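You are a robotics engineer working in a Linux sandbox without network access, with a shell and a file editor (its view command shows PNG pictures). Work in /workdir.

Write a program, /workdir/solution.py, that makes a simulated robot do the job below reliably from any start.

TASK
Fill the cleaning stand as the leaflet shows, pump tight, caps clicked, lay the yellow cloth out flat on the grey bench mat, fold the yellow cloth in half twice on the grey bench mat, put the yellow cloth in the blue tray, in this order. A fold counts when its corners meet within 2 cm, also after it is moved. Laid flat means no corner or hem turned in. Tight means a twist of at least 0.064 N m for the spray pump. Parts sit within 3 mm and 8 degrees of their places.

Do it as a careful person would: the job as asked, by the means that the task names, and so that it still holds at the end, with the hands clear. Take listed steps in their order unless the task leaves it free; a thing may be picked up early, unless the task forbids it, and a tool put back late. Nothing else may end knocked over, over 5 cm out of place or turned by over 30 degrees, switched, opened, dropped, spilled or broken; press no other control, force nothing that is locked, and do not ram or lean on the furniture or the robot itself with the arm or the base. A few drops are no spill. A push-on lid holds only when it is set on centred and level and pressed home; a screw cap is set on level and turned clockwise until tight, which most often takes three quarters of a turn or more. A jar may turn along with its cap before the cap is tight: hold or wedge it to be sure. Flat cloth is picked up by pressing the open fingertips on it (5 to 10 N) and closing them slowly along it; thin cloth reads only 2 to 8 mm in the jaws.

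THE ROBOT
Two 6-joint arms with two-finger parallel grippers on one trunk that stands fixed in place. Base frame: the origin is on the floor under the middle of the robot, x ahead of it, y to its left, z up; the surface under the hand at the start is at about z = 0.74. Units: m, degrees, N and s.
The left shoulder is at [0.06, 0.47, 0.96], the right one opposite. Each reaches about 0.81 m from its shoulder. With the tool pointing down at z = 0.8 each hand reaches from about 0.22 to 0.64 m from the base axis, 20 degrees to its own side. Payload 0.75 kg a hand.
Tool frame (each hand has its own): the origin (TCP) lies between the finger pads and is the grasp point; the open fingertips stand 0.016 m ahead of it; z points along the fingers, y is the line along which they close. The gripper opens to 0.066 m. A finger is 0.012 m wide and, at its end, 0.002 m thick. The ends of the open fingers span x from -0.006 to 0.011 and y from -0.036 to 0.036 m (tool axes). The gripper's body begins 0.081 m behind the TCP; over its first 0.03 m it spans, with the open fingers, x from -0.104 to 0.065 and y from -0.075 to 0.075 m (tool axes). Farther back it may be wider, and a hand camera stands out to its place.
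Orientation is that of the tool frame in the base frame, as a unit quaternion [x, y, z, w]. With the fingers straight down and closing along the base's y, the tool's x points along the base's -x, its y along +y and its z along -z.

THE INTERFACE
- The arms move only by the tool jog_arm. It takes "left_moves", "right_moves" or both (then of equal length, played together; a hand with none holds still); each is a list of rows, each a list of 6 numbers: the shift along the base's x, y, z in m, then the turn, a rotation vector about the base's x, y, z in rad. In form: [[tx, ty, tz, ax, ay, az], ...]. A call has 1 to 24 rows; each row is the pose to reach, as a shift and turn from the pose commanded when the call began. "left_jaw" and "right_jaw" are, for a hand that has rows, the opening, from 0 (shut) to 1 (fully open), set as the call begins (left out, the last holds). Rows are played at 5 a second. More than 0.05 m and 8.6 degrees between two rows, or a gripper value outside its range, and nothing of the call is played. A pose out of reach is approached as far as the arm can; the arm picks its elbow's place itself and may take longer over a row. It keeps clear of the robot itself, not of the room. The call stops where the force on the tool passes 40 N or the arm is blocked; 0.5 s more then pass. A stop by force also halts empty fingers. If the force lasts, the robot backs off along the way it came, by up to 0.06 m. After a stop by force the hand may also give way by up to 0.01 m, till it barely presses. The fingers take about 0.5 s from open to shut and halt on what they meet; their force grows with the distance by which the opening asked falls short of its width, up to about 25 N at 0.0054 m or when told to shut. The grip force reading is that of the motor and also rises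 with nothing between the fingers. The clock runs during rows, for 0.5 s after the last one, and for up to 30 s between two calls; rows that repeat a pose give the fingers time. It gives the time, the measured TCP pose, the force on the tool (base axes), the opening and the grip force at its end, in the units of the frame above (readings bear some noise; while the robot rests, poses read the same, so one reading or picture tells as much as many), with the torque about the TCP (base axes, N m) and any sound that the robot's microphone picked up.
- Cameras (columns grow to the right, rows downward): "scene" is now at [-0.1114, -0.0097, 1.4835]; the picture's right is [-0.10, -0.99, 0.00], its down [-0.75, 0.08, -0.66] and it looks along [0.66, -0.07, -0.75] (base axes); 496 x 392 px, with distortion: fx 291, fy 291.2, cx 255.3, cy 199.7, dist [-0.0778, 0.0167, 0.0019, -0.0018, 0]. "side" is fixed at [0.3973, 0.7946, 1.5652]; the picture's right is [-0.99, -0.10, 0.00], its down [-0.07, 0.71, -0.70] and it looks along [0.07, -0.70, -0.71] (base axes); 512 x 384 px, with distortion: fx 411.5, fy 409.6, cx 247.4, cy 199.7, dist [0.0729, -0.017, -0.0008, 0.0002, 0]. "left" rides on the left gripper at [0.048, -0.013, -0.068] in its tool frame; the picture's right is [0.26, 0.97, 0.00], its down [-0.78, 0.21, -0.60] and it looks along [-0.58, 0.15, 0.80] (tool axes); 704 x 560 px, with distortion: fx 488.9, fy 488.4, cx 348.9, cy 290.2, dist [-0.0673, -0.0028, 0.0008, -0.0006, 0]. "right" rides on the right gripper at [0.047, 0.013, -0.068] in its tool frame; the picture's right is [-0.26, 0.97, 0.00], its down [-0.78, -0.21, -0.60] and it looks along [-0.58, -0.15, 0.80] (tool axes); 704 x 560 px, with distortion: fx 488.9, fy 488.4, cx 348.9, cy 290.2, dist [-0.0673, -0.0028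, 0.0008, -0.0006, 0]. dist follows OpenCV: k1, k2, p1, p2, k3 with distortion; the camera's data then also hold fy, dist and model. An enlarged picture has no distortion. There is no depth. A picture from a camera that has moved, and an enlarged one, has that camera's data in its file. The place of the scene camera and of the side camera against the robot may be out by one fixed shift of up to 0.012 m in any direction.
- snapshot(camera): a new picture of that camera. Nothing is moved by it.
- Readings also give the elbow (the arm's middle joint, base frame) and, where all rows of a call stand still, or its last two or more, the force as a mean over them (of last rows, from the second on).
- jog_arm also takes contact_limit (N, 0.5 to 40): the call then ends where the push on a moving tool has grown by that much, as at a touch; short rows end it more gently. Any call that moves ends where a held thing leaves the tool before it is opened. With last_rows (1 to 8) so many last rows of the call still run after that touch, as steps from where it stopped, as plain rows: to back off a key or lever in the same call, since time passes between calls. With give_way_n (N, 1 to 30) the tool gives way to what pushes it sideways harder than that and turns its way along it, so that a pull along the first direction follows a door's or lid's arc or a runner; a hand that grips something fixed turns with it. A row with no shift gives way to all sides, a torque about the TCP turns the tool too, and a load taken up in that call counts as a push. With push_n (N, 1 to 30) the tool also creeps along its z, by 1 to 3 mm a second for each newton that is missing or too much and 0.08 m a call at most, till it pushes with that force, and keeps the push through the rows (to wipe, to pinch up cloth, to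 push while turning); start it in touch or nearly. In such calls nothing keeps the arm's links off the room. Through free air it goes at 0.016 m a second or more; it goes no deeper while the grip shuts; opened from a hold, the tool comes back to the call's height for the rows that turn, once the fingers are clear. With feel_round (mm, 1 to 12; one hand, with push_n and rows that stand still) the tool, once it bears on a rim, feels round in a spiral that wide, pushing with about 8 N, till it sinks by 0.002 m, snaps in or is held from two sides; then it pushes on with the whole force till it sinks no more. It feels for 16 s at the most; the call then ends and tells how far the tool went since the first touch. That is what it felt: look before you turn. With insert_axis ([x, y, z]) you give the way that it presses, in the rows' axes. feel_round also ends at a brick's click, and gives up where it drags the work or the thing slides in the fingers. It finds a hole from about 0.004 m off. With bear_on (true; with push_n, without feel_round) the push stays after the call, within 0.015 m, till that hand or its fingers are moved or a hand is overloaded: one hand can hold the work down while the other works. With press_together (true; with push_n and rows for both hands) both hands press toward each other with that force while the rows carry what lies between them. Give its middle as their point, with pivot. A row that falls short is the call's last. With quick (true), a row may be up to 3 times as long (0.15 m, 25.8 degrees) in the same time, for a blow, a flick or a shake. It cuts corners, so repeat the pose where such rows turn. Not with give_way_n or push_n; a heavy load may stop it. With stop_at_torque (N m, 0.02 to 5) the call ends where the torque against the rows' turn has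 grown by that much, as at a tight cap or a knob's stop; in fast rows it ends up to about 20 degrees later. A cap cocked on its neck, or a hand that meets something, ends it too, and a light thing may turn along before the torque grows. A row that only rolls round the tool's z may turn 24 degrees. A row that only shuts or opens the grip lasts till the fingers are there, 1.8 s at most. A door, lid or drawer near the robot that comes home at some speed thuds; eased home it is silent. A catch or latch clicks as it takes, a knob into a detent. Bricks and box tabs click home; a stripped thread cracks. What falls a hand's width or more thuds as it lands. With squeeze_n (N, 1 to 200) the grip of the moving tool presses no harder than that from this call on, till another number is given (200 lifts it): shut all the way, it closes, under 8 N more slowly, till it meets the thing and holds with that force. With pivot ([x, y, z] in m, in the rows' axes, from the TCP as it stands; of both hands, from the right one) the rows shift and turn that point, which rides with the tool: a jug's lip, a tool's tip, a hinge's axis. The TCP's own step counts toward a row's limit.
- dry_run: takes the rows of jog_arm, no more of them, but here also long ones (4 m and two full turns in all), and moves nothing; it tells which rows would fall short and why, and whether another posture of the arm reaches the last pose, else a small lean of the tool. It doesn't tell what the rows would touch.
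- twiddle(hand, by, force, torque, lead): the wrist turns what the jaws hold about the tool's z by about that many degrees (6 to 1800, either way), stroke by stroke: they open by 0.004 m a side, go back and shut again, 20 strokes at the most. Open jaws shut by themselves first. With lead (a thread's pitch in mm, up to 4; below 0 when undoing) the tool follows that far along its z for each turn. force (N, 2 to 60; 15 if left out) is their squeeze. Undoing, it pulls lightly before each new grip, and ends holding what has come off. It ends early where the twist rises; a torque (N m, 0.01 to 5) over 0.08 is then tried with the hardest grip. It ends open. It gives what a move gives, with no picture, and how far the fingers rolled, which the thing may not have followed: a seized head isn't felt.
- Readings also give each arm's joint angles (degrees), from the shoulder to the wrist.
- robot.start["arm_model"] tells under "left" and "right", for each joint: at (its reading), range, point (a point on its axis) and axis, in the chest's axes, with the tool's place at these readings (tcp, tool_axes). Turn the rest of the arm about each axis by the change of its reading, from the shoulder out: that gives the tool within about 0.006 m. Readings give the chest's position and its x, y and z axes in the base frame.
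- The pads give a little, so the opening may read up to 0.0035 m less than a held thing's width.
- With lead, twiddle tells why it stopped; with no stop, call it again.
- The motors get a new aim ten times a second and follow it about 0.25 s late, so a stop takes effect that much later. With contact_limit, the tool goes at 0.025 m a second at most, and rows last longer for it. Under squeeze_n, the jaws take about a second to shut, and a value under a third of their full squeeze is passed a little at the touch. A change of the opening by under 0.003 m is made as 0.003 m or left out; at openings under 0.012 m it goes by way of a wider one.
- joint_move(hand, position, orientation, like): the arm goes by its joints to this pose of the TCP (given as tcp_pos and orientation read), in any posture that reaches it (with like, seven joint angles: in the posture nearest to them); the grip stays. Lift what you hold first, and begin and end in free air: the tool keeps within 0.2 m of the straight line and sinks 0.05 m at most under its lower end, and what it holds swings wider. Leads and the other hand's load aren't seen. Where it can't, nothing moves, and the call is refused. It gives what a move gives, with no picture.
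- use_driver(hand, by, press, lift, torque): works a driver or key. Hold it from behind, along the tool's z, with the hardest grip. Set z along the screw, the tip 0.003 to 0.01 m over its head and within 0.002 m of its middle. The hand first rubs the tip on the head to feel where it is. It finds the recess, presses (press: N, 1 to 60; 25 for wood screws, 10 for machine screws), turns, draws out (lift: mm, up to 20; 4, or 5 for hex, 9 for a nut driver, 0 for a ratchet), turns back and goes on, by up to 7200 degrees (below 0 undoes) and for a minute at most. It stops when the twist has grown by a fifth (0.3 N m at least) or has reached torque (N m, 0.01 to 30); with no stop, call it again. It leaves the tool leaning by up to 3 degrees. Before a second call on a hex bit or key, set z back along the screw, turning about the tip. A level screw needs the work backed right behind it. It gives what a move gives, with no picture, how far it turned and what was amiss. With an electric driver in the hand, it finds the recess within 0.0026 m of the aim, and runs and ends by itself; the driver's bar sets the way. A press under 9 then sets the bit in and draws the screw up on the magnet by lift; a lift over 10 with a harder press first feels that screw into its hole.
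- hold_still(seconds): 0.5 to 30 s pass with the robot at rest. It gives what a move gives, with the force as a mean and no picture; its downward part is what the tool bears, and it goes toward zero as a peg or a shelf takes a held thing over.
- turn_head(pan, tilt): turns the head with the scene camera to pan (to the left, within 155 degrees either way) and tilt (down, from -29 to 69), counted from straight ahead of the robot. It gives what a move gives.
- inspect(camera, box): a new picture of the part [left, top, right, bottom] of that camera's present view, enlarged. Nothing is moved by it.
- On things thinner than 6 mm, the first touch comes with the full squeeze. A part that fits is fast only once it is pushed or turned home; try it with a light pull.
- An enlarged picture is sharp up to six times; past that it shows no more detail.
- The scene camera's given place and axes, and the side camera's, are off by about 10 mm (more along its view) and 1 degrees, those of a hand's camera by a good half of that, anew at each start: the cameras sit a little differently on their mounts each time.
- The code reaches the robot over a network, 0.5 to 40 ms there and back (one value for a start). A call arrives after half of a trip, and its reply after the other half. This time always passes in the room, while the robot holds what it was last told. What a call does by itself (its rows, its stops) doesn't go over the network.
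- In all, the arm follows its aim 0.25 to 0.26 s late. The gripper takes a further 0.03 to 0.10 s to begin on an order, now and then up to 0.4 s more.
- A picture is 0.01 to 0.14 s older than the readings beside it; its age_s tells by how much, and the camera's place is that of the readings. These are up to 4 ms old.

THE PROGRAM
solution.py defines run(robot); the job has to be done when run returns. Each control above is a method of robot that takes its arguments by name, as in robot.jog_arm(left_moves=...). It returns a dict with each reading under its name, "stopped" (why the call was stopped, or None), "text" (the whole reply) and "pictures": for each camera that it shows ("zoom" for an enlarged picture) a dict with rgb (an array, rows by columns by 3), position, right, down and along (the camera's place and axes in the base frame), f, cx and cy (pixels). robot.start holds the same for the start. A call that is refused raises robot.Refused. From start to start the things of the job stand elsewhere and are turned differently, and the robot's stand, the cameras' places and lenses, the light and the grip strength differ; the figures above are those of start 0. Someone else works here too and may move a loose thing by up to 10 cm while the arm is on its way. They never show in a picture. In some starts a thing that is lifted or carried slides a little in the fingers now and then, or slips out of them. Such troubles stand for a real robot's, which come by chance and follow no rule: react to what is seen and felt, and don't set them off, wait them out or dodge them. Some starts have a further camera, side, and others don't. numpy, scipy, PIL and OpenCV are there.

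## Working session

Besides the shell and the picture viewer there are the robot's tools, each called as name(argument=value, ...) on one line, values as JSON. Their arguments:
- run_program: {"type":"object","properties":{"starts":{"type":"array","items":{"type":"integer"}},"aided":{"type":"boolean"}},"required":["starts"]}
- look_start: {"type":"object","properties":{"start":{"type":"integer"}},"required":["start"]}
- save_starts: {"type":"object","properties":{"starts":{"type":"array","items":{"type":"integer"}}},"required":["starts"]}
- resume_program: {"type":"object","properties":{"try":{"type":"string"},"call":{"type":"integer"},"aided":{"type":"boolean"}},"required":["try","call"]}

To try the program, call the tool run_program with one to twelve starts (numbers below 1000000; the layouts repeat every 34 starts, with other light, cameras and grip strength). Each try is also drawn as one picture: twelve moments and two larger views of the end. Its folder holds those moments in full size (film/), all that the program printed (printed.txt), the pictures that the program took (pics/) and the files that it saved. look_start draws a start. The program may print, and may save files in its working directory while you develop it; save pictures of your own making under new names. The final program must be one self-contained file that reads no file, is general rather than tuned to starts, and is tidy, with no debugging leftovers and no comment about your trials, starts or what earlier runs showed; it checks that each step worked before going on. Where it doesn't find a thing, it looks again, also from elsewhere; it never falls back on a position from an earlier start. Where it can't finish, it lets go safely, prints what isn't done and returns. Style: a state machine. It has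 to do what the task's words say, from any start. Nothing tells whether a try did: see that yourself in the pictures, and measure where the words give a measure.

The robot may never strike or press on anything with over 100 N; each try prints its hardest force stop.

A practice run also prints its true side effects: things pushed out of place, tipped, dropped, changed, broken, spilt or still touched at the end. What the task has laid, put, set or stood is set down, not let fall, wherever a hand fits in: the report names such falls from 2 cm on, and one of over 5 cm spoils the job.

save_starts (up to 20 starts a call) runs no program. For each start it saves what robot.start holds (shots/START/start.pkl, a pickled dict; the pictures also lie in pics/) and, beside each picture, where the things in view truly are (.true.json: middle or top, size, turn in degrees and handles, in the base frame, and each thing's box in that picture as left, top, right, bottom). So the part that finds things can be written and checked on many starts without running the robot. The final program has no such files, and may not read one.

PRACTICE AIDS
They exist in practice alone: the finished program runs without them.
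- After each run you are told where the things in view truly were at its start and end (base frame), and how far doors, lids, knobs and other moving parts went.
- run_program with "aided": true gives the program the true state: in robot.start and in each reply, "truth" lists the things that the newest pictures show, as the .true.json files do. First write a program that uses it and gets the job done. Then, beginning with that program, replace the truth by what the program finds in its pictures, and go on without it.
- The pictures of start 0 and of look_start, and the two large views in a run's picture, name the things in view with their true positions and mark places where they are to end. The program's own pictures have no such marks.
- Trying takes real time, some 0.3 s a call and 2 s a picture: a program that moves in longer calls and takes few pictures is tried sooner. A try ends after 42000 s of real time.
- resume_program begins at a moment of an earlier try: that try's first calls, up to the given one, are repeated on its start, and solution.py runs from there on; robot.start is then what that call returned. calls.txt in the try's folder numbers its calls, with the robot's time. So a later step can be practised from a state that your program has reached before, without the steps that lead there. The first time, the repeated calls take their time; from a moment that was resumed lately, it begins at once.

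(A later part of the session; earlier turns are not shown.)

View /tmp/m.png

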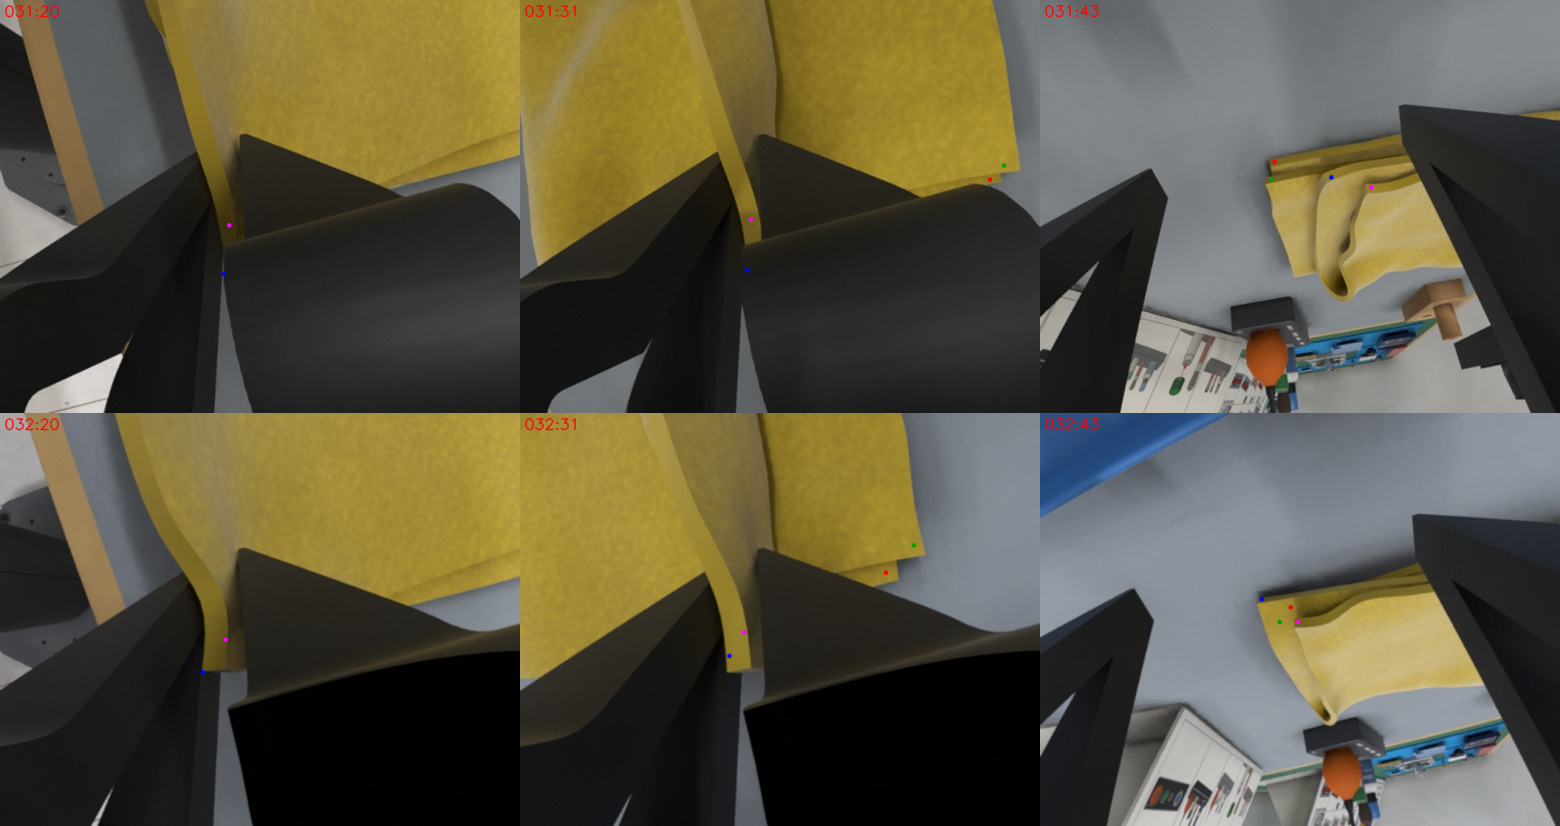

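resume_program(try="028_start45", call=416, aided=true)

```text
start 45: the program ran to its end; ended at 603 s after 45 calls; force stops 0; side effects: none; picture: runs/033_start45/film.png
truly, at the start (base frame, m): spray bottle middle [0.393, -0.144, 0.781], turned -6.0 degrees; swab tube middle [0.453, 0.052, 0.778], turned -118.0 degrees; dust blower middle [0.455, 0.144, 0.799], turned -20.0 degrees; dust brush middle [0.343, 0.137, 0.799], turned -98.0 degrees; spray pump middle [0.375, -0.013, 0.753], turned 119.0 degrees; blue cap middle [0.446, -0.001, 0.751], turned 121.0 degrees; green cap middle [0.457, 0.219, 0.748], turned 142.0 degrees; yellow cloth middle [0.513, -0.234, 0.761], its own corners [[0.501, -0.145, 0.743], [0.539, -0.239, 0.743], [0.611, -0.341, 0.743], [0.441, -0.183, 0.753]], 24% lying open; grey bench mat top [0.595, -0.17, 0.74], turned -90.0 degrees; care tray top [0.445, -0.482, 0.744], turned -90.0 degrees; drilled block middle [0.339, 0.107, 0.772], turned -98.0 degrees; blue tray middle [0.445, -0.482, 0.751], turned -90.0 degrees
truly, at the end (base frame, m): spray bottle middle [0.549, 0.157, 0.786], turned -33.0 degrees; swab tube middle [0.549, 0.073, 0.783], turned 122.0 degrees; dust blower middle [0.55, 0.026, 0.804], turned -45.0 degrees; dust brush middle [0.549, 0.109, 0.8], turned -111.0 degrees; spray pump middle [0.549, 0.157, 0.803], turned 70.0 degrees; blue cap middle [0.549, 0.157, 0.841], turned 137.0 degrees; green cap middle [0.549, 0.073, 0.819], turned 85.0 degrees; yellow cloth middle [0.437, -0.175, 0.753], its own corners [[0.496, -0.255, 0.756], [0.495, -0.256, 0.749], [0.493, -0.258, 0.743], [0.481, -0.248, 0.763]], 27% lying open; grey bench mat top [0.595, -0.17, 0.74], turned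 -90.0 degrees; care tray top [0.445, -0.482, 0.744], turned -90.0 degrees; blue tray middle [0.445, -0.482, 0.751], turned -90.0 degrees; press bar middle [0.313, 0.695, 0.756], turned -90.0 degrees; phone frame middle [0.345, 0.445, 0.756], turned -90.0 degrees; thumb nut middle [0.385, 0.607, 0.751], turned -90.0 degrees; press parts board middle [0.353, 0.695, 0.746], turned -90.0 degrees; press pad middle [0.385, 0.757, 0.754], turned -90.0 degrees
taken w [6.1, 5.4] O,I-tip [ -7. -17.   7.  -5. -21.  14.] B,T moved [-11.  -3. -13.  -3.]
028_start45 416 base I-O0 [13. -3.]
RESULT B [ 493. -258.  743.] TIO-B [  2.  -2.   3.  -3. -13. -10.] z [ 3.  9. 16. 23.] max 17 tip-B [-242.  263.] 296
```

resume_program(try="028_start98", call=374, aided=true)

```text
start 98: the program ran to its end; ended at 544 s after 43 calls; force stops 0; side effects: none; picture: runs/034_start98/film.png
truly, at the start (base frame, m): spray bottle middle [0.54, 0.237, 0.781], turned -68.0 degrees; swab tube middle [0.487, 0.278, 0.778], turned 22.0 degrees; dust blower middle [0.413, 0.303, 0.799], turned -177.0 degrees; dust brush middle [0.353, 0.21, 0.799], turned -67.0 degrees; spray pump middle [0.417, -0.051, 0.753], turned 148.0 degrees; blue cap middle [0.378, 0.051, 0.751], turned 1.0 degrees; green cap middle [0.392, 0.368, 0.748], turned -109.0 degrees; yellow cloth middle [0.576, -0.165, 0.758], its own corners [[0.55, -0.077, 0.743], [0.61, -0.152, 0.743], [0.696, -0.254, 0.743], [0.448, -0.176, 0.743]], 34% lying open; grey bench mat top [0.645, -0.07, 0.74], turned -90.0 degrees; care tray top [0.495, -0.382, 0.744], turned -90.0 degrees; drilled block middle [0.365, 0.183, 0.772], turned -67.0 degrees; blue tray middle [0.495, -0.382, 0.751], turned -90.0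 degrees
truly, at the end (base frame, m): spray bottle middle [0.599, 0.257, 0.786], turned -91.0 degrees; swab tube middle [0.599, 0.173, 0.783], turned 106.0 degrees; dust blower middle [0.599, 0.126, 0.804], turned -46.0 degrees; dust brush middle [0.6, 0.209, 0.8], turned 2.0 degrees; spray pump middle [0.599, 0.257, 0.803], turned 73.0 degrees; blue cap middle [0.599, 0.257, 0.841], turned 26.0 degrees; green cap middle [0.599, 0.173, 0.819], turned -152.0 degrees; yellow cloth middle [0.483, -0.094, 0.752], its own corners [[0.536, -0.182, 0.747], [0.546, -0.167, 0.747], [0.541, -0.171, 0.743], [0.522, -0.18, 0.763]], 27% lying open; grey bench mat top [0.645, -0.07, 0.74], turned -90.0 degrees; care tray top [0.495, -0.382, 0.744], turned -90.0 degrees; blue tray middle [0.495, -0.382, 0.751], turned -90.0 degrees; phone frame middle [0.395, 0.545, 0.756], turned -90.0 degrees; thumb nut middle [0.435, 0.707, 0.751], turned -90.0 degrees; press bar middle [0.363, 0.795, 0.756], turned -90.0 degrees; glass back middle [0.5, 0.545, 0.753], turned -90.0 degrees; large parts board middle [0.514, 0.545, 0.746], turned -90.0 degrees
taken w [6.5, 5.7] O,I-tip [ -7. -17.   3.  -5. -18.  14.] B,T moved [-12.   2. -15.   2.]
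028_start98 374 base I-O0 [13. -1.]
RESULT B [ 541. -171.  743.] TIO-B [  5.  -4.  -4.  11. -18.   9.] z [ 3.  7.  7. 23.] max 27 tip-B [-271.  350.] 295
```

```bash
cd /workdir/dev; python3 t_tk.py 033 034; python3 t_ev.py 031 032 033 034; python3 t_p2.py 031 032 033 034
```

```text
45 41 F2 I-O0 [13.  2.] T-B0 [ 4. -3.] w [6. 6.] bias [ 3. -0.] sighterr [-27.   1.] Bmv [-4.  1.] [0. 0.] [0. 0.] after-B: T [ 3. -3.] I [-24.   5.] O [-41.  -2.] I,O-tip-flap [-10.   1.] [-27.  -6.] max 44
98 41 F2 I-O0 [13. -0.] T-B0 [ 6. -6.] w [6. 6.] bias [1. 1.] sighterr [-1. 10.] Bmv [0. 3.] [0. 0.] [0. 0.] after-B: T [ 8. -6.] I [ 9. 15.] O [-6. 16.] I,O-tip-flap [-8.  0.] [-23.   1.] max 26
45 43 F2 I-O0 [13.  2.] T-B0 [ 4. -3.] w [6. 5.] bias [3. 0.] sighterr [ 6. -8.] Bmv [-4.  8.] [0. 0.] [0. 0.] after-B: T [ 2. -2.] I [ 3. -3.] O [-13.  -9.] I,O-tip-flap [-17.   1.] [-32.  -6.] max 17
98 41 F2 I-O0 [13. -0.] T-B0 [ 6. -6.] w [6. 6.] bias [1. 1.] sighterr [2. 9.] Bmv [-3.  3.] [0. 0.] [0. 0.] after-B: T [ 5. -4.] I [-4. 11.] O [-18.  11.] I,O-tip-flap [-20.  -1.] [-34.  -2.] max 27
031_start45 19 w 6.5 I-O [13.  2. 10.] seen-O [3. 2.] outer [ -2. -26.   4.] inner [ 50. -25.  14.] tilt 32 Fz 3 O,I-tip [-5. 17.  4.] [-9. 27. 11.] widths [53. 33. 14.  7.  6.] x 290
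032_start98 19 w 6.5 I-O [13. -0. 12.] seen-O [1. 1.] outer [ -5. -24.   4.] inner [ 48. -23.  13.] tilt 32 Fz 10 O,I-tip [-5. 14.  8.] [-9. 16. 26.] widths [53. 32. 14.  7.  6.] x 323
033_start45 19 w 5.4 I-O [13.  2. 10.] seen-O [3. 2.] outer [ -5. -23.   3.] inner [ 46. -23.  15.] tilt 28 Fz 4 O,I-tip [-6. 17.  7.] [-4. 21. 13.] widths [53. 35. 15.  8.  5.] x 290
034_start98 19 w 5.7 I-O [13. -0. 12.] seen-O [1. 1.] outer [ -4. -24.   4.] inner [ 47. -23.  17.] tilt 33 Fz 10 O,I-tip [-5. 18.  3.] [-3. 19. 14.] widths [53. 34. 15.  7.  6.] x 323
```

```bash
cd /workdir/dev; for r in 031_45 034_98 033_45; do python3 tn.py $r 18 40 'ends|FOLD|flaps' | cut -c1-200; done; cat > t_sg.py <<'E'
"""t_sg.py RUN_startS n..: sighting pictures with true corners and outline"""
from t_ev import *
ims=[];lab=[]
for spec in sys.argv[1:]:
    name,ns=spec.split(':'); R=Run(name); E=events(R.dir)
    for n in map(int,ns.split(',')):
        e=[e for e in E if e['tag']=='ends' and e['n']>=n][0]; v=masked(R,n); im=bgr(v)
        try:
            O=Outline(v,2)
            for p,s in zip(v.project(O.points),O.shown): cv2.circle(im,tuple(np.rint(p).astype(int)),1,(0,255,0) if s else (0,0,255),-1)
        except Trouble: pass
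        for k,p in enumerate(v.project(e['C'])): cv2.circle(im,tuple(np.rint(p).astype(int)),3,(255,0,0),-1)
        for p in v.project(e['data']): cv2.circle(im,tuple(np.rint(p).astype(int)),6,(255,0,255),2)
        ims.append(im); lab.append('%s:%d'%(name[:3],n))
cv2.imwrite('/tmp/m.png',mont(ims,3,520,lab))
E
grep -nE "snapshot|inspect" ../runs/031_start45/calls.txt | tail -14 | tr '\n' ';'
```

```text
[21 572s] flaps {'left': ((46.86925847414212), (26.986600369162208), 6.1000000000000005), 'right': ((49.858901527424294), (-25.81241878005938), 6.5)}
[24 574s] ends 0 [[-0.37 -6.75]]
[27 575s] ends 3 [[-16.94 4.96]]
[29 578s] ends 1 [[-0.06 -1.06]]
[31 580s] ends 0 [[0. 0.]]
[21 521s] flaps {'left': ((47.27142613533027), (23.425027257643958), 6.5), 'right': ((47.10466843164096), (-23.572977242465086), 5.7)}
[24 523s] ends 2 [[17.73 -0.75]]
[27 525s] ends 1 [[ -4.62 -13.52]]
[29 528s] ends 2 [[-0.88 9.06]]
[31 530s] ends 1 [[ 1.75 -0.17]]
[21 572s] flaps {'left': ((47.740451033836244), (25.438031650369098), 6.1000000000000005), 'right': ((45.49031764423791), (-23.35709885904344), 5.4)}
[24 574s] ends 2 [[18.74 -6.53]]
[27 576s] ends 2 [[-5.06 -0.96]]
[29 579s] ends 2 [[-0.48 0.03]]
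[31 580s] ends 1 [[ 6.18 -0.34]]
[33 584s] ends 1 [[ 0.82 -0.04]]
436:436 571.8 s snapshot;437:437 571.9 s snapshot;439:439 573.7 s inspect;440:440 573.7 s snapshot;442:442 575.3 s inspect;443:443 575.4 s snapshot;445:445 578.0 s snapshot;447:447 579.5 s snapshot;448:448 579.6 s inspect;453:453 585.0 s snapshot;454:454 585.0 s snapshot;456:456 589.6 s snapshot;457:457 589.7 s inspect;459:459 593.3 s snapshot;
```

```bash
cd /workdir/dev; python3 t_sg.py 031_start45:23,26,27 034_start98:23,26,27 034_start98:24,29,31
```

```text
(no output)
```

View /tmp/m.png

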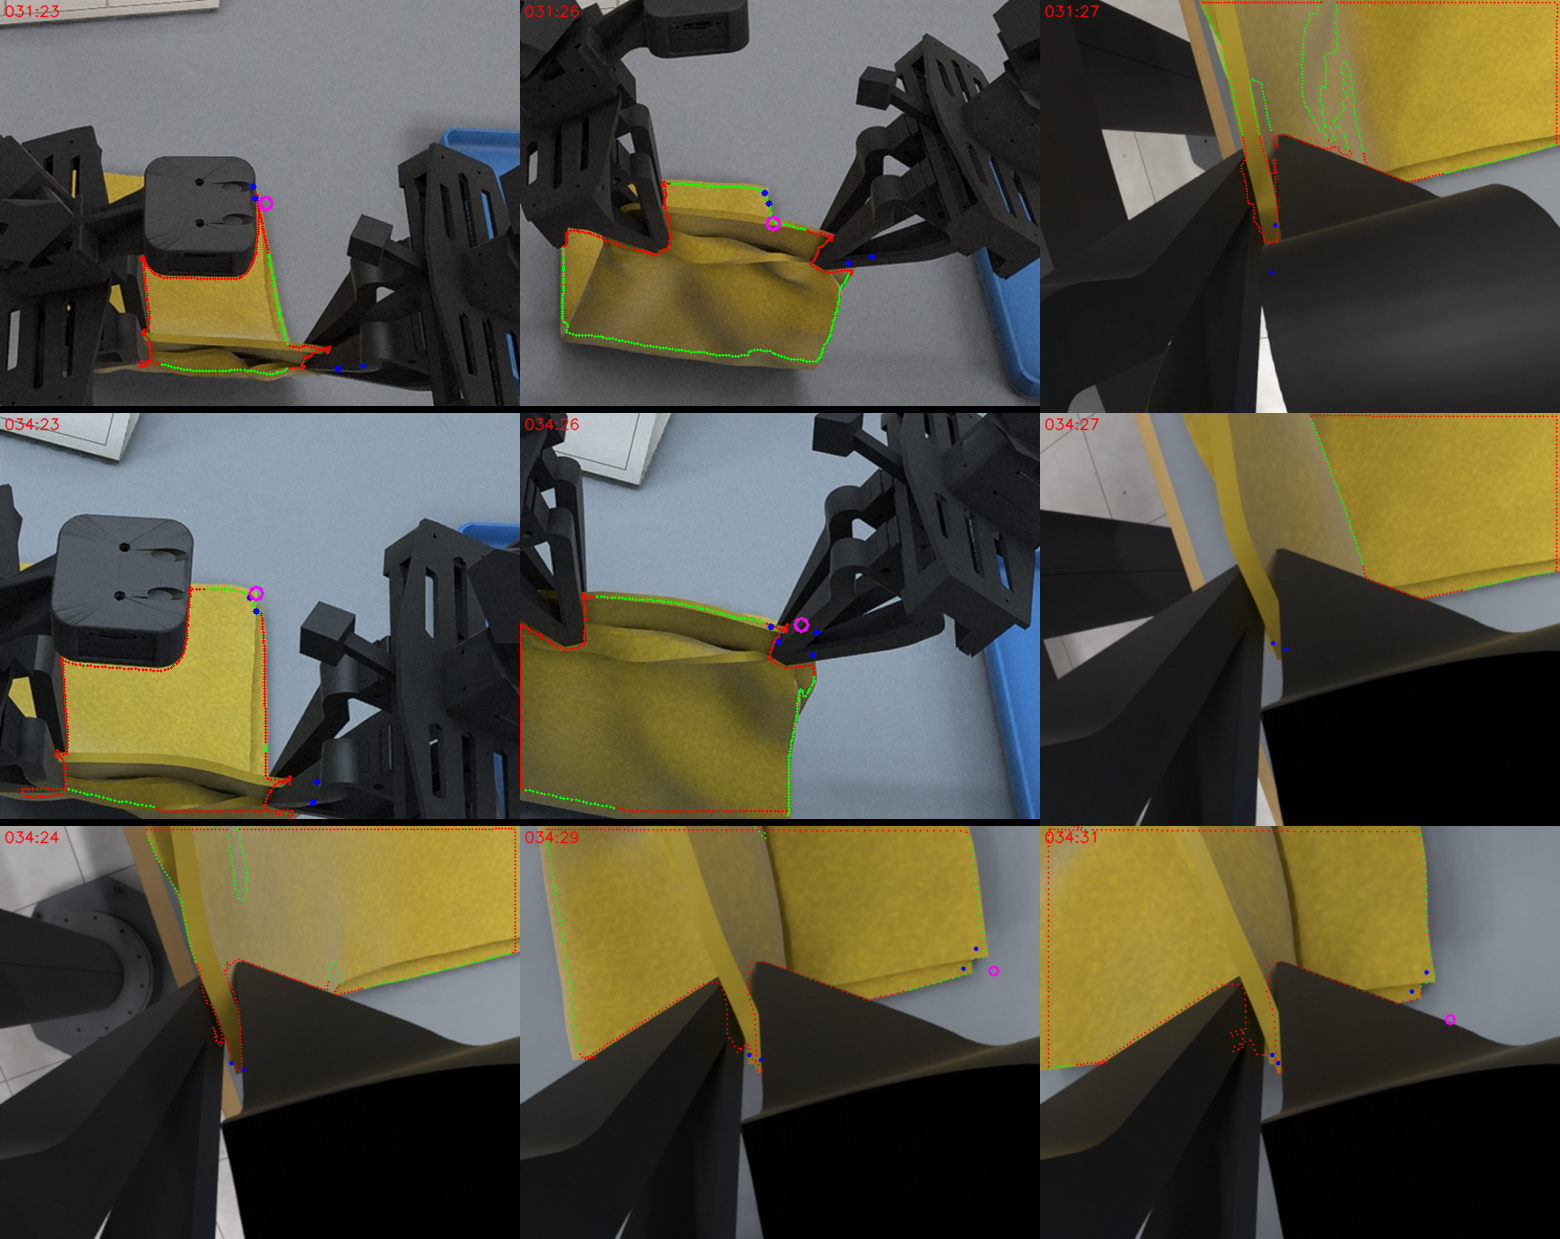

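```bash
cd /workdir/dev; cat > t_cr.py <<'E'
"""t_cr.py RUN..: length of the lying part against where the flap ends"""
from t_ev import *
rows=[]
for run in sys.argv[1:]:
  for r in folds(run):
    if r['layers']!=2: continue
    R=Run(r['dir']); c0,cf,cj=r['corners']['C'],r['folded']['C'],r['judge']['C']; seen=r['corners']['data'][1]
    o=np.argsort(length((c0-seen)[:,:2])); O,I=sorted(o[:2],key=lambda i:c0[i,2]); B,T=sorted(o[2:],key=lambda i:c0[i,2])
    ends=r['folded']['ends']; al=unit(ends[1]-ends[0]); way=np.cross(UP,al)
    bias=(seen@way)-min(c0[O]@way,c0[I]@way)
    v=masked(R,r['judge']['n']); ou=Outline(v,4); P=ou.points; side=(P-cj[B])@al
    near=P[(side>-0.05)&(side<-0.015)&(ou.normals@way<-0.7)]; cre=np.median(near@way)-bias
    # the hand's view while holding
    n=[e['n'] for e in r['ends']][-1]; v=masked(R,n); oh=Outline(v,2); P=oh.points; side=(P-ends[1])@al
    near=P[oh.shown&(side>-0.06)&(side<-0.01)&(oh.normals@way<-0.7)&((P-ends[1])@way<-0.1)]
    n2=[e['n'] for e in r['ends']][2]; oh=Outline(masked(R,n2),2); P=oh.points; side=(P-ends[1])@al
    near2=P[oh.shown&(side>-0.06)&(side<-0.01)&(oh.normals@way<-0.7)&((P-ends[1])@way<-0.1)]
    tip=r['folded']['tips']['right'][0]@way-bias; b=cj[B]@way; fl=r['folded']['flap']['right'][0]
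    ly=(b-cre)*1e3; ob=(cj[O]@way-b)*1e3; ib=(cj[I]@way-b)*1e3; tb=(cj[T]@way-b)*1e3
    print(r['dir'],'lying %.0f O-B %.0f I-B %.0f T-B %.0f'%(ly,ob,ib,tb),'K_O %.0f K_I %.0f'%(ob+2*ly,ib+tb+2*ly),'O-tip-flap %.0f'%((cj[O]@way-tip-fl)*1e3),'z',cj[[B,T,I,O],2]*1e3-740,'held lying',[('%.0f'%((b-np.median(x@way)+bias)*1e3) if len(x)>3 else None) for x in (near2,near)],'B moved in pinch',((r['taken']['C']-c0)[B]@way*1e3).round(),'tip-pinned')
E
python3 t_cr.py 024 028 031 032 033 034 2>&1 | cut -c1-200
```

```text
024_start46 lying 144 O-B -16 I-B 3 T-B 3 K_O 272 K_I 294 O-tip-flap -21 z [ 3.  8. 19. 29.] held lying ['166', '159'] B moved in pinch -14.0 tip-pinned
024_start46 lying 142 O-B -8 I-B 1 T-B 4 K_O 277 K_I 290 O-tip-flap -16 z [ 3.  9. 15. 24.] held lying ['159', '151'] B moved in pinch -15.0 tip-pinned
024_start50 lying 139 O-B -13 I-B -0 T-B 3 K_O 265 K_I 281 O-tip-flap -19 z [ 3.  9. 18. 23.] held lying ['159', '160'] B moved in pinch -24.0 tip-pinned
024_start50 lying 131 O-B -8 I-B -1 T-B 8 K_O 254 K_I 268 O-tip-flap -20 z [12. 14. 20. 30.] held lying ['155', '153'] B moved in pinch -14.0 tip-pinned
024_start64 lying 144 O-B -17 I-B -1 T-B 3 K_O 270 K_I 288 O-tip-flap -24 z [ 3. 10. 19. 23.] held lying ['155', '154'] B moved in pinch -16.0 tip-pinned
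024_start71 lying 142 O-B -15 I-B 3 T-B 5 K_O 269 K_I 292 O-tip-flap -22 z [ 3.  8. 18. 31.] held lying ['163', '159'] B moved in pinch -12.0 tip-pinned
024_start71 lying 143 O-B -17 I-B 1 T-B 2 K_O 268 K_I 288 O-tip-flap -20 z [ 3.  9. 20. 30.] held lying ['165', '160'] B moved in pinch -14.0 tip-pinned
024_start90 lying 142 O-B -13 I-B 1 T-B 3 K_O 271 K_I 287 O-tip-flap -19 z [ 3. 10. 17. 29.] held lying ['157', '156'] B moved in pinch -16.0 tip-pinned
028_start144 lying 138 O-B -10 I-B 6 T-B 7 K_O 267 K_I 290 O-tip-flap -25 z [ 3.  8. 26. 31.] held lying ['155', None] B moved in pinch -15.0 tip-pinned
028_start146 lying 135 O-B 2 I-B 13 T-B 11 K_O 272 K_I 293 O-tip-flap -15 z [ 3.  9. 15. 29.] held lying ['149', '152'] B moved in pinch -26.0 tip-pinned
028_start173 lying 130 O-B 6 I-B 8 T-B 9 K_O 265 K_I 276 O-tip-flap -15 z [ 3. 12. 16. 27.] held lying ['152', '146'] B moved in pinch -25.0 tip-pinned
028_start45 lying 146 O-B -24 I-B -7 T-B 1 K_O 267 K_I 285 O-tip-flap -36 z [ 3.  9. 17. 24.] held lying ['174', None] B moved in pinch -5.0 tip-pinned
028_start69 lying 136 O-B -1 I-B 10 T-B 9 K_O 272 K_I 292 O-tip-flap -21 z [ 4.  8. 16. 28.] held lying ['154', '151'] B moved in pinch -15.0 tip-pinned
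028_start84 lying 139 O-B -12 I-B 3 T-B 7 K_O 267 K_I 288 O-tip-flap -31 z [ 3.  8. 14. 24.] held lying ['157', None] B moved in pinch -17.0 tip-pinned
028_start98 lying 140 O-B -11 I-B 3 T-B 7 K_O 270 K_I 291 O-tip-flap -29 z [ 3.  9. 17. 27.] held lying ['154', None] B moved in pinch -13.0 tip-pinned
028_start98 lying 144 O-B -16 I-B 1 T-B 6 K_O 272 K_I 295 O-tip-flap -34 z [ 3.  8. 17. 21.] held lying ['155', None] B moved in pinch -12.0 tip-pinned
031_start45 lying 152 O-B -41 I-B -24 T-B 3 K_O 263 K_I 283 O-tip-flap -27 z [ 3. 10. 20. 24.] held lying ['174', '177'] B moved in pinch -14.0 tip-pinned
032_start98 lying 132 O-B -6 I-B 9 T-B 8 K_O 258 K_I 282 O-tip-flap -23 z [ 3.  6.  4. 21.] held lying ['154', None] B moved in pinch -23.0 tip-pinned
033_start45 lying 141 O-B -13 I-B 3 T-B 2 K_O 270 K_I 287 O-tip-flap -32 z [ 3.  9. 16. 23.] held lying ['168', None] B moved in pinch -11.0 tip-pinned
034_start98 lying 139 O-B -18 I-B -4 T-B 5 K_O 260 K_I 278 O-tip-flap -34 z [ 3.  7.  7. 23.] held lying ['163', None] B moved in pinch -12.0 tip-pinned
```

```bash
cd /workdir/dev; cat > t_cr2.py <<'E'
"""crease seen by the scene camera while holding"""
from t_ev import *
ims=[];lab=[];rows=[]
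for run in sys.argv[1:]:
  for r in folds(run):
    if r['layers']!=2: continue
    R=Run(r['dir']); c0,cf,cj=r['corners']['C'],r['folded']['C'],r['judge']['C']; seen=r['corners']['data'][1]
    o=np.argsort(length((c0-seen)[:,:2])); O,I=sorted(o[:2],key=lambda i:c0[i,2]); B,T=sorted(o[2:],key=lambda i:c0[i,2])
    ends=r['folded']['ends']; al=unit(ends[1]-ends[0]); way=np.cross(UP,al)
    bias=(seen@way)-min(c0[O]@way,c0[I]@way); out=[]
    for n,C in ((r['folded']['n'],cf),(r['judge']['n'],cj)):
        v=masked(R,n); ou=Outline(v,4); P=ou.points; side=(P-C[B])@al
        for lo,hi in ((-0.05,-0.015),(-0.12,-0.085)):
            near=P[ou.shown&(side>lo)&(side<hi)&(ou.normals@way<-0.7)&((P-C[B])@way<-0.1)]; out.append((C[B]@way-np.median(near@way)+bias)*1e3 if len(near)>3 else np.nan)
        if C is cf: ims.append(bgr(v)); lab.append(r['dir'][:3]+r['dir'][9:])
    b=cj[B]@way; ob=(cj[O]@way-b)*1e3; ib=(cj[I]@way-b)*1e3; tb=(cj[T]@way-b)*1e3
    print(r['dir'],'held R,L / after R,L',np.array(out),'O-B %.0f'%ob,'K held %.0f after %.0f'%(ob+2*out[0],ob+2*out[2]),'crease-tip %.0f'%((r['folded']['tips']['right'][0]@way-bias-cf[B]@way)*1e3+out[0]))
cv2.imwrite('/tmp/m.png',mont(ims,5,310,lab))
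E
python3 t_cr2.py 024 028 031 032 033 034 2>&1 | cut -c1-200
```

```text
024_start46 held R,L / after R,L [144.  nan 144. 144.] O-B -16 K held 273 after 272 crease-tip 102
024_start46 held R,L / after R,L [138.  nan 142. 135.] O-B -8 K held 268 after 277 crease-tip 99
024_start50 held R,L / after R,L [145.  nan 139. 135.] O-B -13 K held 278 after 265 crease-tip 105
024_start50 held R,L / after R,L [140. 130. 131. 128.] O-B -8 K held 273 after 254 crease-tip 104
024_start64 held R,L / after R,L [140.  nan 144. 138.] O-B -17 K held 263 after 270 crease-tip 98
024_start71 held R,L / after R,L [143. 145. 142. 139.] O-B -15 K held 271 after 269 crease-tip 103
024_start71 held R,L / after R,L [145.  nan 143. 141.] O-B -17 K held 272 after 268 crease-tip 105
024_start90 held R,L / after R,L [143.  nan 142. 138.] O-B -13 K held 273 after 271 crease-tip 101
028_start144 held R,L / after R,L [ nan  nan 138. 140.] O-B -10 K held nan after 267 crease-tip nan
028_start146 held R,L / after R,L [138.  nan 135. 131.] O-B 2 K held 278 after 272 crease-tip 102
028_start173 held R,L / after R,L [133. 129. 130. 127.] O-B 6 K held 272 after 265 crease-tip 100
028_start45 held R,L / after R,L [ nan  nan 146. 140.] O-B -24 K held nan after 267 crease-tip nan
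028_start69 held R,L / after R,L [136.  nan 136. 133.] O-B -1 K held 270 after 272 crease-tip 103
028_start84 held R,L / after R,L [ nan  nan 139. 131.] O-B -12 K held nan after 267 crease-tip nan
028_start98 held R,L / after R,L [ nan  nan 140. 134.] O-B -11 K held nan after 270 crease-tip nan
028_start98 held R,L / after R,L [ nan  nan 144. 134.] O-B -16 K held nan after 272 crease-tip nan
031_start45 held R,L / after R,L [162.  nan 152. 147.] O-B -41 K held 282 after 263 crease-tip 98
032_start98 held R,L / after R,L [ nan  nan 132. 125.] O-B -6 K held nan after 258 crease-tip nan
033_start45 held R,L / after R,L [ nan  nan 141. 126.] O-B -13 K held nan after 270 crease-tip nan
034_start98 held R,L / after R,L [ nan  nan 139. 126.] O-B -18 K held nan after 260 crease-tip nan
```

View /tmp/m.png

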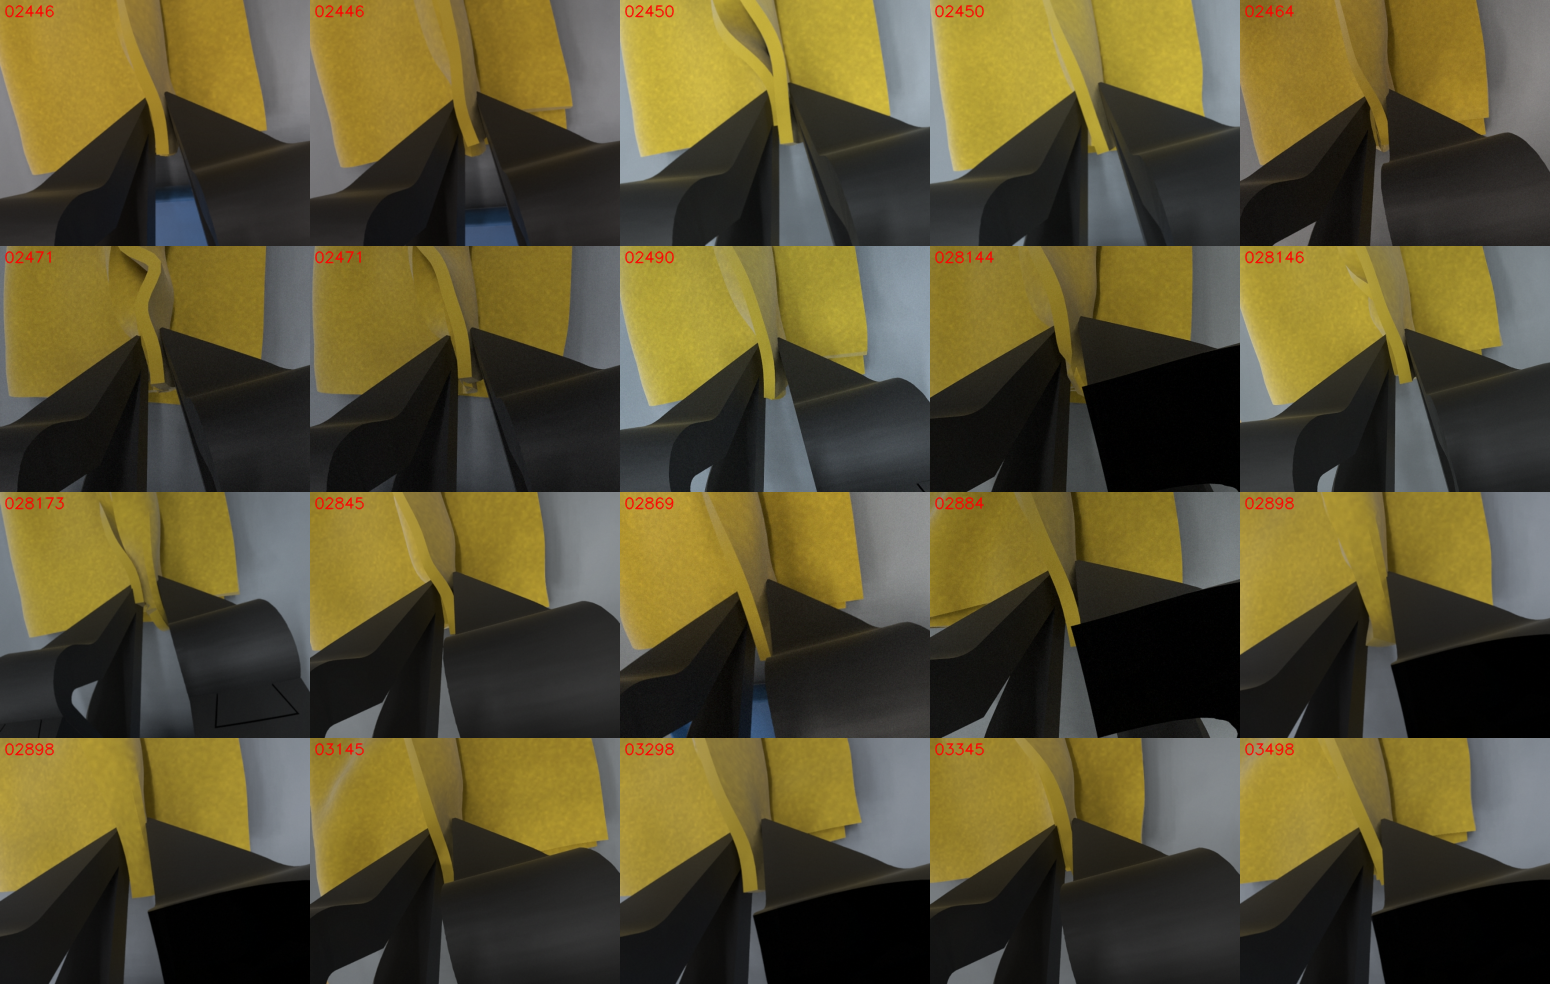

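```bash
cd /workdir/dev; sed -i "s/for n,C in ((r\['folded'\]\['n'\],cf)/for n,C in ((r['folded']['n']+1,cf)/" t_cr2.py; python3 t_cr2.py 024 028 031 032 033 034 2>&1 | cut -c1-200
```

```text
024_start46 held R,L / after R,L [143. 143. 144. 144.] O-B -16 K held 270 after 272 crease-tip 100
024_start46 held R,L / after R,L [142. 134. 142. 135.] O-B -8 K held 277 after 277 crease-tip 103
024_start50 held R,L / after R,L [138. 133. 139. 135.] O-B -13 K held 263 after 265 crease-tip 98
024_start50 held R,L / after R,L [130. 128. 131. 128.] O-B -8 K held 252 after 254 crease-tip 93
024_start64 held R,L / after R,L [144. 137. 144. 138.] O-B -17 K held 272 after 270 crease-tip 103
024_start71 held R,L / after R,L [140. 137. 142. 139.] O-B -15 K held 265 after 269 crease-tip 100
024_start71 held R,L / after R,L [139. 138. 143. 141.] O-B -17 K held 260 after 268 crease-tip 99
024_start90 held R,L / after R,L [139. 134. 142. 138.] O-B -13 K held 265 after 271 crease-tip 97
028_start144 held R,L / after R,L [135. 137. 138. 140.] O-B -10 K held 261 after 267 crease-tip 97
028_start146 held R,L / after R,L [130. 129. 135. 131.] O-B 2 K held 262 after 272 crease-tip 94
028_start173 held R,L / after R,L [128. 125. 130. 127.] O-B 6 K held 262 after 265 crease-tip 95
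028_start45 held R,L / after R,L [145. 140. 146. 140.] O-B -24 K held 266 after 267 crease-tip 106
028_start69 held R,L / after R,L [ nan 132. 136. 133.] O-B -1 K held nan after 272 crease-tip nan
028_start84 held R,L / after R,L [133. 129. 139. 131.] O-B -12 K held 255 after 267 crease-tip 100
028_start98 held R,L / after R,L [138. 133. 140. 134.] O-B -11 K held 264 after 270 crease-tip 102
028_start98 held R,L / after R,L [142. 134. 144. 134.] O-B -16 K held 269 after 272 crease-tip 107
031_start45 held R,L / after R,L [148. 146. 152. 147.] O-B -41 K held 256 after 263 crease-tip 84
032_start98 held R,L / after R,L [131. 124. 132. 125.] O-B -6 K held 257 after 258 crease-tip 101
033_start45 held R,L / after R,L [139. 124. 141. 126.] O-B -13 K held 266 after 270 crease-tip 114
034_start98 held R,L / after R,L [136. 124. 139. 126.] O-B -18 K held 255 after 260 crease-tip 105
```

View /tmp/m.png

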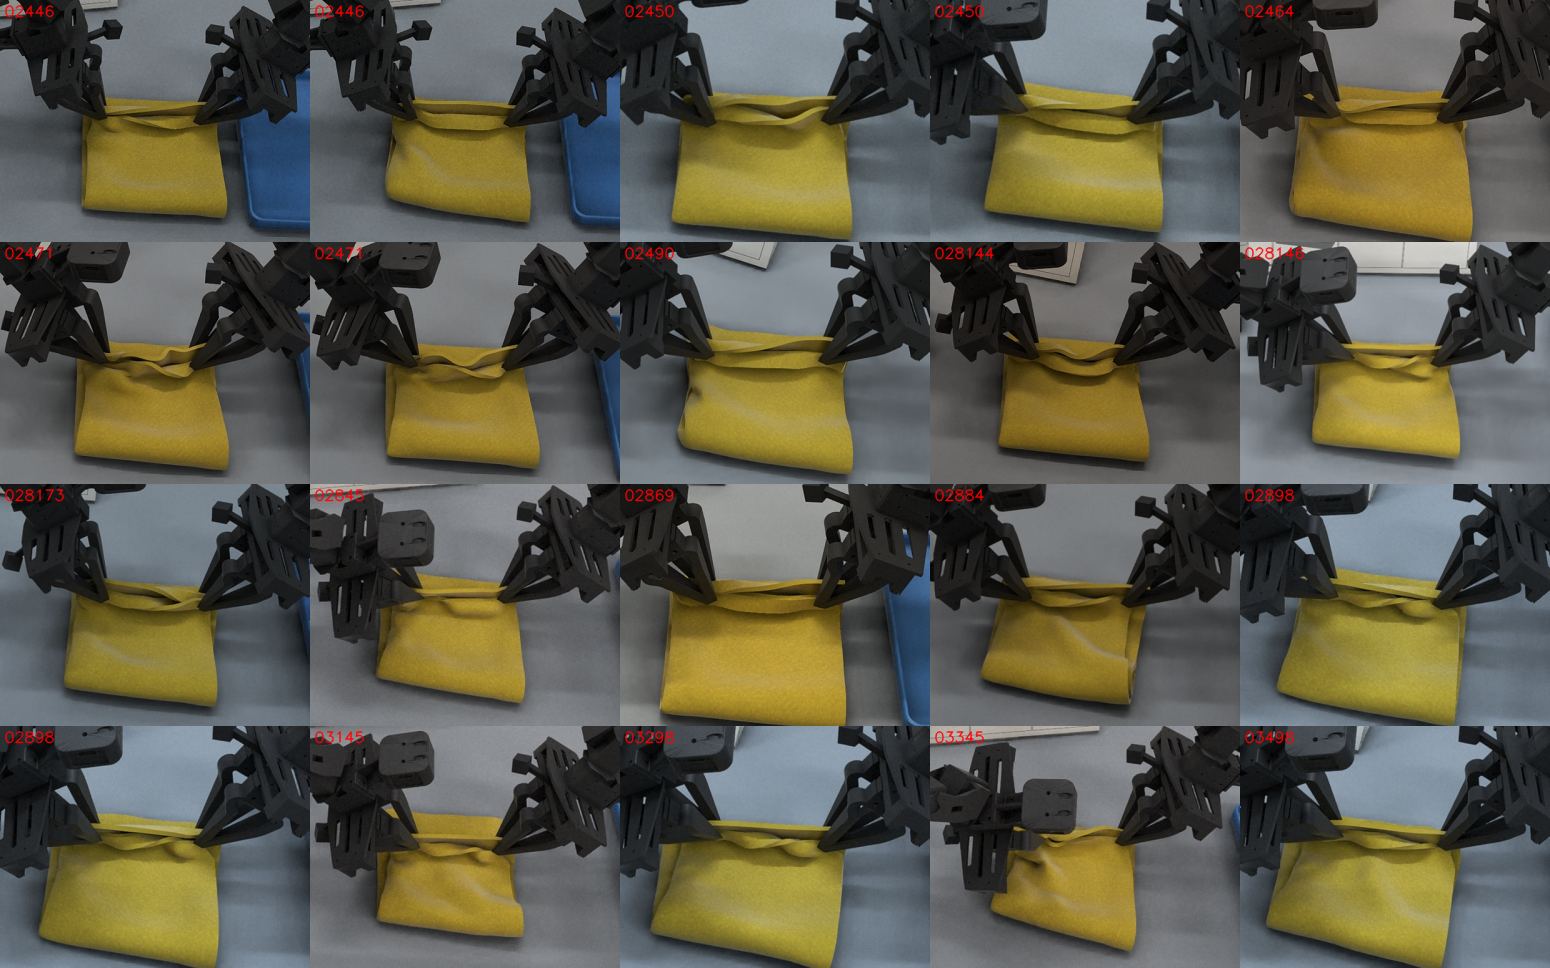

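```bash
cd /workdir/dev; cat > t_sg2.py <<'E'
"""right-camera-only sighting of the lying end in fold 2"""
from t_ev import *
for run in sys.argv[1:]:
  for r in folds(run):
    if r['layers']!=2: continue
    R=Run(r['dir']); c0=r['corners']['C']; seen=r['corners']['data'][1]
    o=np.argsort(length((c0-seen)[:,:2])); O,I=sorted(o[:2],key=lambda i:c0[i,2]); B,T=sorted(o[2:],key=lambda i:c0[i,2])
    ends=r['folded']['ends']; al=unit(ends[1]-ends[0]); way=np.cross(UP,al); F=np.array([way,al]); f=lambda v:F@v
    bias=f(seen)-np.array([min(f(c0[O])[0],f(c0[I])[0]),max(f(c0[O])[1],f(c0[I])[1])]); out=[]
    for e in r['ends'][:4]:
        C=e['C']; tru=np.maximum(f(C[B]),f(C[T]))+bias; g=at_height(tru@F,TABLE+0.008); ou=Outline(masked(R,e['n']),2)
        a=ou.hem_offset(g,way,-al,0.03,0.06); b=ou.hem_offset(g,al,-way,0.03,0.12)
        out.append(' '.join('  -(  )' if x is None else '%3.0f(%2.0f)'%(x[0]*1e3,x[1]*1e3) for x in (a,b))+' mv%3.0f%3.0f'%tuple(f(r['folded']['C'][B]-C[B])*1e3))
    print(r['dir'][:3],r['dir'][9:].rjust(3),' | '.join(out))
E
python3 t_sg2.py 024 028 031 032 033 034 2>&1 | cut -c1-200
```

```text
024  46   -(  )  -5(73) mv -2 -0 |   -(  )  -4(51) mv  1  0 |   1( 6)  -2( 3) mv  1  0 |   0(10)   -(  ) mv  0  0
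024  46   -(  )  -2(64) mv -5  3 |   -(  )  -4(51) mv -1  2 |   2( 9)  -5( 7) mv -1  2 |   2(16)   -(  ) mv  0  0
024  50   -(  )   9(58) mv-14  3 |   -(  )  -0(66) mv  0  0 |   2(20)   0( 4) mv  1 -0 |   3( 9)   -(  ) mv  0  0
024  50   -(  )   5(72) mv -3  4 |   -(  )   3(51) mv  1  3 |   5(40)   -(  ) mv  1  3 |   6(17)   -(  ) mv  0  0
024  64   -(  )  -1(46) mv -1  2 |   -(  )  -1(36) mv  1  2 |   5( 4)  -0( 5) mv  1  2 |   4( 9)   -(  ) mv  0  0
024  71   -(  )   -(  ) mv -2  1 |   -(  )   -(  ) mv  1 -0 |   2(30)   -(  ) mv  1 -0 |   2(34)   -(  ) mv  0  0
024  71   -(  )   -(  ) mv  0  1 |   -(  )   -(  ) mv  2 -0 |   3(29)   -(  ) mv  3 -0 |   3(32)   -(  ) mv  0  0
024  90   -(  )   0(39) mv -5  4 |   -(  )  -2(45) mv -1  3 |   3( 7)  -3( 5) mv  0  3 |   3(12)   -(  ) mv  0  0
028 144   -(  )   -(  ) mv -2  0 |   -(  )   -(  ) mv  0  0 |   1(43)   -(  ) mv  0  0 |   0(41)   -(  ) mv  0  0
028 146   -(  )   3(64) mv -4  1 |   -(  )  -0(61) mv  0  0 |   1(11)  -1( 3) mv  0  0 |  -0(11)   -(  ) mv  0  0
028 173   -(  )  -4(40) mv  0  0 |   -(  )  -4(34) mv  1 -0 |   4(10)  -2( 0) mv  1 -0 |   3(10)   -(  ) mv  0  0
028  45   -(  )   3(61) mv -2  3 |   -(  )   2(60) mv  2  3 |   2( 4)   0( 3) mv  2  3 |   4(11)   -(  ) mv  0  0
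028  69   -(  )  -2(49) mv -2  0 |   -(  )  -2(39) mv  0  0 |   2( 9)  -2( 1) mv  0  0 |   1( 8)   -(  ) mv  0  0
028  84   -(  )  -0(59) mv -3  4 |   -(  )  -2(46) mv  1  3 |   3( 8)   -(  ) mv  1  3 |   5(20)   -(  ) mv  0  0
028  98   -(  )   5(66) mv -6  7 |   -(  )   3(41) mv -2  5 |   2( 8)   -(  ) mv -2  5 |   5(18)   -(  ) mv  0  0
028  98   -(  )  -1(53) mv -5  3 |   -(  )  -1(59) mv  0  3 |   3( 6)   -(  ) mv  0  3 |   4(12)   -(  ) mv  0  0
031  45   -(  )   6(58) mv -4  1 |   -(  )   5(52) mv  1 -0 |   -(  )   2(16) mv  1 -0 |   1( 4)   0( 3) mv  0  0
032  98   -(  )   5(59) mv  0  3 |   -(  )   3(38) mv  2  2 |   1( 7)   2( 1) mv  1  2 |   3( 6)   -(  ) mv  0  0
033  45   -(  )   1(47) mv -4  8 |   -(  )  -1(28) mv  2  7 |   3( 5)  -1( 3) mv  2  7 |   6(17)   -(  ) mv  0  0
034  98   -(  )   4(65) mv -3  3 |   -(  )   1(36) mv  1  2 |   4( 5)   2( 3) mv  1  2 |   4( 3)   -(  ) mv  0  0
```

```bash
cd /workdir/dev; cat > t_cr3.py <<'E'
"""what predicts where the flap ends: fingertips, crease"""
from t_ev import *
rows=[]
for run in sys.argv[1:]:
  for r in folds(run):
    if r['layers']!=2: continue
    R=Run(r['dir']); c0,cf,cj=r['corners']['C'],r['folded']['C'],r['judge']['C']; seen=r['corners']['data'][1]
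    o=np.argsort(length((c0-seen)[:,:2])); O,I=sorted(o[:2],key=lambda i:c0[i,2]); B,T=sorted(o[2:],key=lambda i:c0[i,2])
    ends=r['folded']['ends']; al=unit(ends[1]-ends[0]); way=np.cross(UP,al)
    n=r['folded']['n']; n=n if R.L[n][0]=='snapshot' else n-1; h=Outline(masked(R,n),2).hem_offset(ends[1],way,-al,0.035,0.06); far=ends[1]+way*h[0]
    ou=Outline(masked(R,r['folded']['n']+1),4); P=ou.points; side=(P-far)@al
    near=P[ou.shown&(side>-0.06)&(side<-0.01)&(ou.normals@way<-0.7)&((P-far)@way<-0.1)]
    if len(near)<3: continue
    L=np.median((far-near)@way)*1e3; Pp=((r['folded']['tips']['right'][0]-far)@way+r['folded']['flap']['right'][0])*1e3
    it=(cj[I]-cj[T])@way*1e3; ob=(cj[O]-cj[B])@way*1e3; ot=(cj[O]-cj[T])@way*1e3
    rows.append((L,Pp,it,ob,ot,r['folded']['flap']['right'][0]*1e3)); print(r['dir'],np.array(rows[-1]))
A=np.array(rows); np.set_printoptions(precision=2)
for name,y in (('I-T',A[:,2]),('mid',(A[:,2]+A[:,3])/2),('O-T',A[:,4])):
    print(name,'tip only: %.1f +- %.1f'%((y-A[:,1]).mean(),(y-A[:,1]).std()),'crease only: %.1f +- %.1f'%((y+2*A[:,0]).mean(),(y+2*A[:,0]).std()),[ '%.1f:%.1f+-%.1f'%(w,(y-(1-w)*A[:,1]+w*2*(A[:,0]-144)).mean(),(y-(1-w)*A[:,1]+w*2*(A[:,0]-144)).std()) for w in (0.3,0.5,0.7)])
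E
python3 t_cr3.py 024 028 031 032 033 034 2>&1 | cut -c1-200
```

```text
024_start46 [147.   1.   0. -16. -19.  47.]
024_start46 [148.   1.  -3.  -8. -12.  47.]
024_start50 [143.   1.  -3. -13. -16.  46.]
024_start50 [143.  -1.  -9.  -8. -15.  49.]
024_start64 [150.  -0.  -4. -17. -20.  48.]
024_start71 [147.   0.  -2. -15. -20.  47.]
024_start71 [143.  -1.  -1. -17. -19.  43.]
024_start90 [143.   2.  -2. -13. -16.  48.]
028_start144 [142.   8.  -0. -10. -16.  53.]
028_start146 [140.   7.   2.   2.  -9.  53.]
028_start173 [140.   8.  -1.   6.  -3.  54.]
028_start45 [149.   8.  -8. -24. -25.  52.]
028_start69 [145.  10.   1.  -1. -10.  53.]
028_start84 [145.   7.  -4. -12. -19.  52.]
028_start98 [148.   7.  -3. -11. -17.  53.]
028_start98 [151.   8.  -5. -16. -22.  53.]
031_start45 [152. -18. -27. -41. -44.  50.]
032_start98 [143.   6.   1.  -6. -14.  47.]
033_start45 [145.  10.   1. -13. -14.  45.]
034_start98 [145.   8.  -9. -18. -23.  47.]
I-T tip only: -7.4 +- 4.4 crease only: 287.0 +- 6.0 ['0.3:-5.4+-3.6', '0.5:-4.2+-3.8', '0.7:-2.9+-4.5']
mid tip only: -11.7 +- 5.0 crease only: 282.7 +- 5.4 ['0.3:-9.8+-3.9', '0.5:-8.5+-3.8', '0.7:-7.3+-4.1']
O-T tip only: -21.3 +- 5.7 crease only: 273.1 +- 5.5 ['0.3:-19.3+-4.6', '0.5:-18.1+-4.3', '0.7:-16.8+-4.5']
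```

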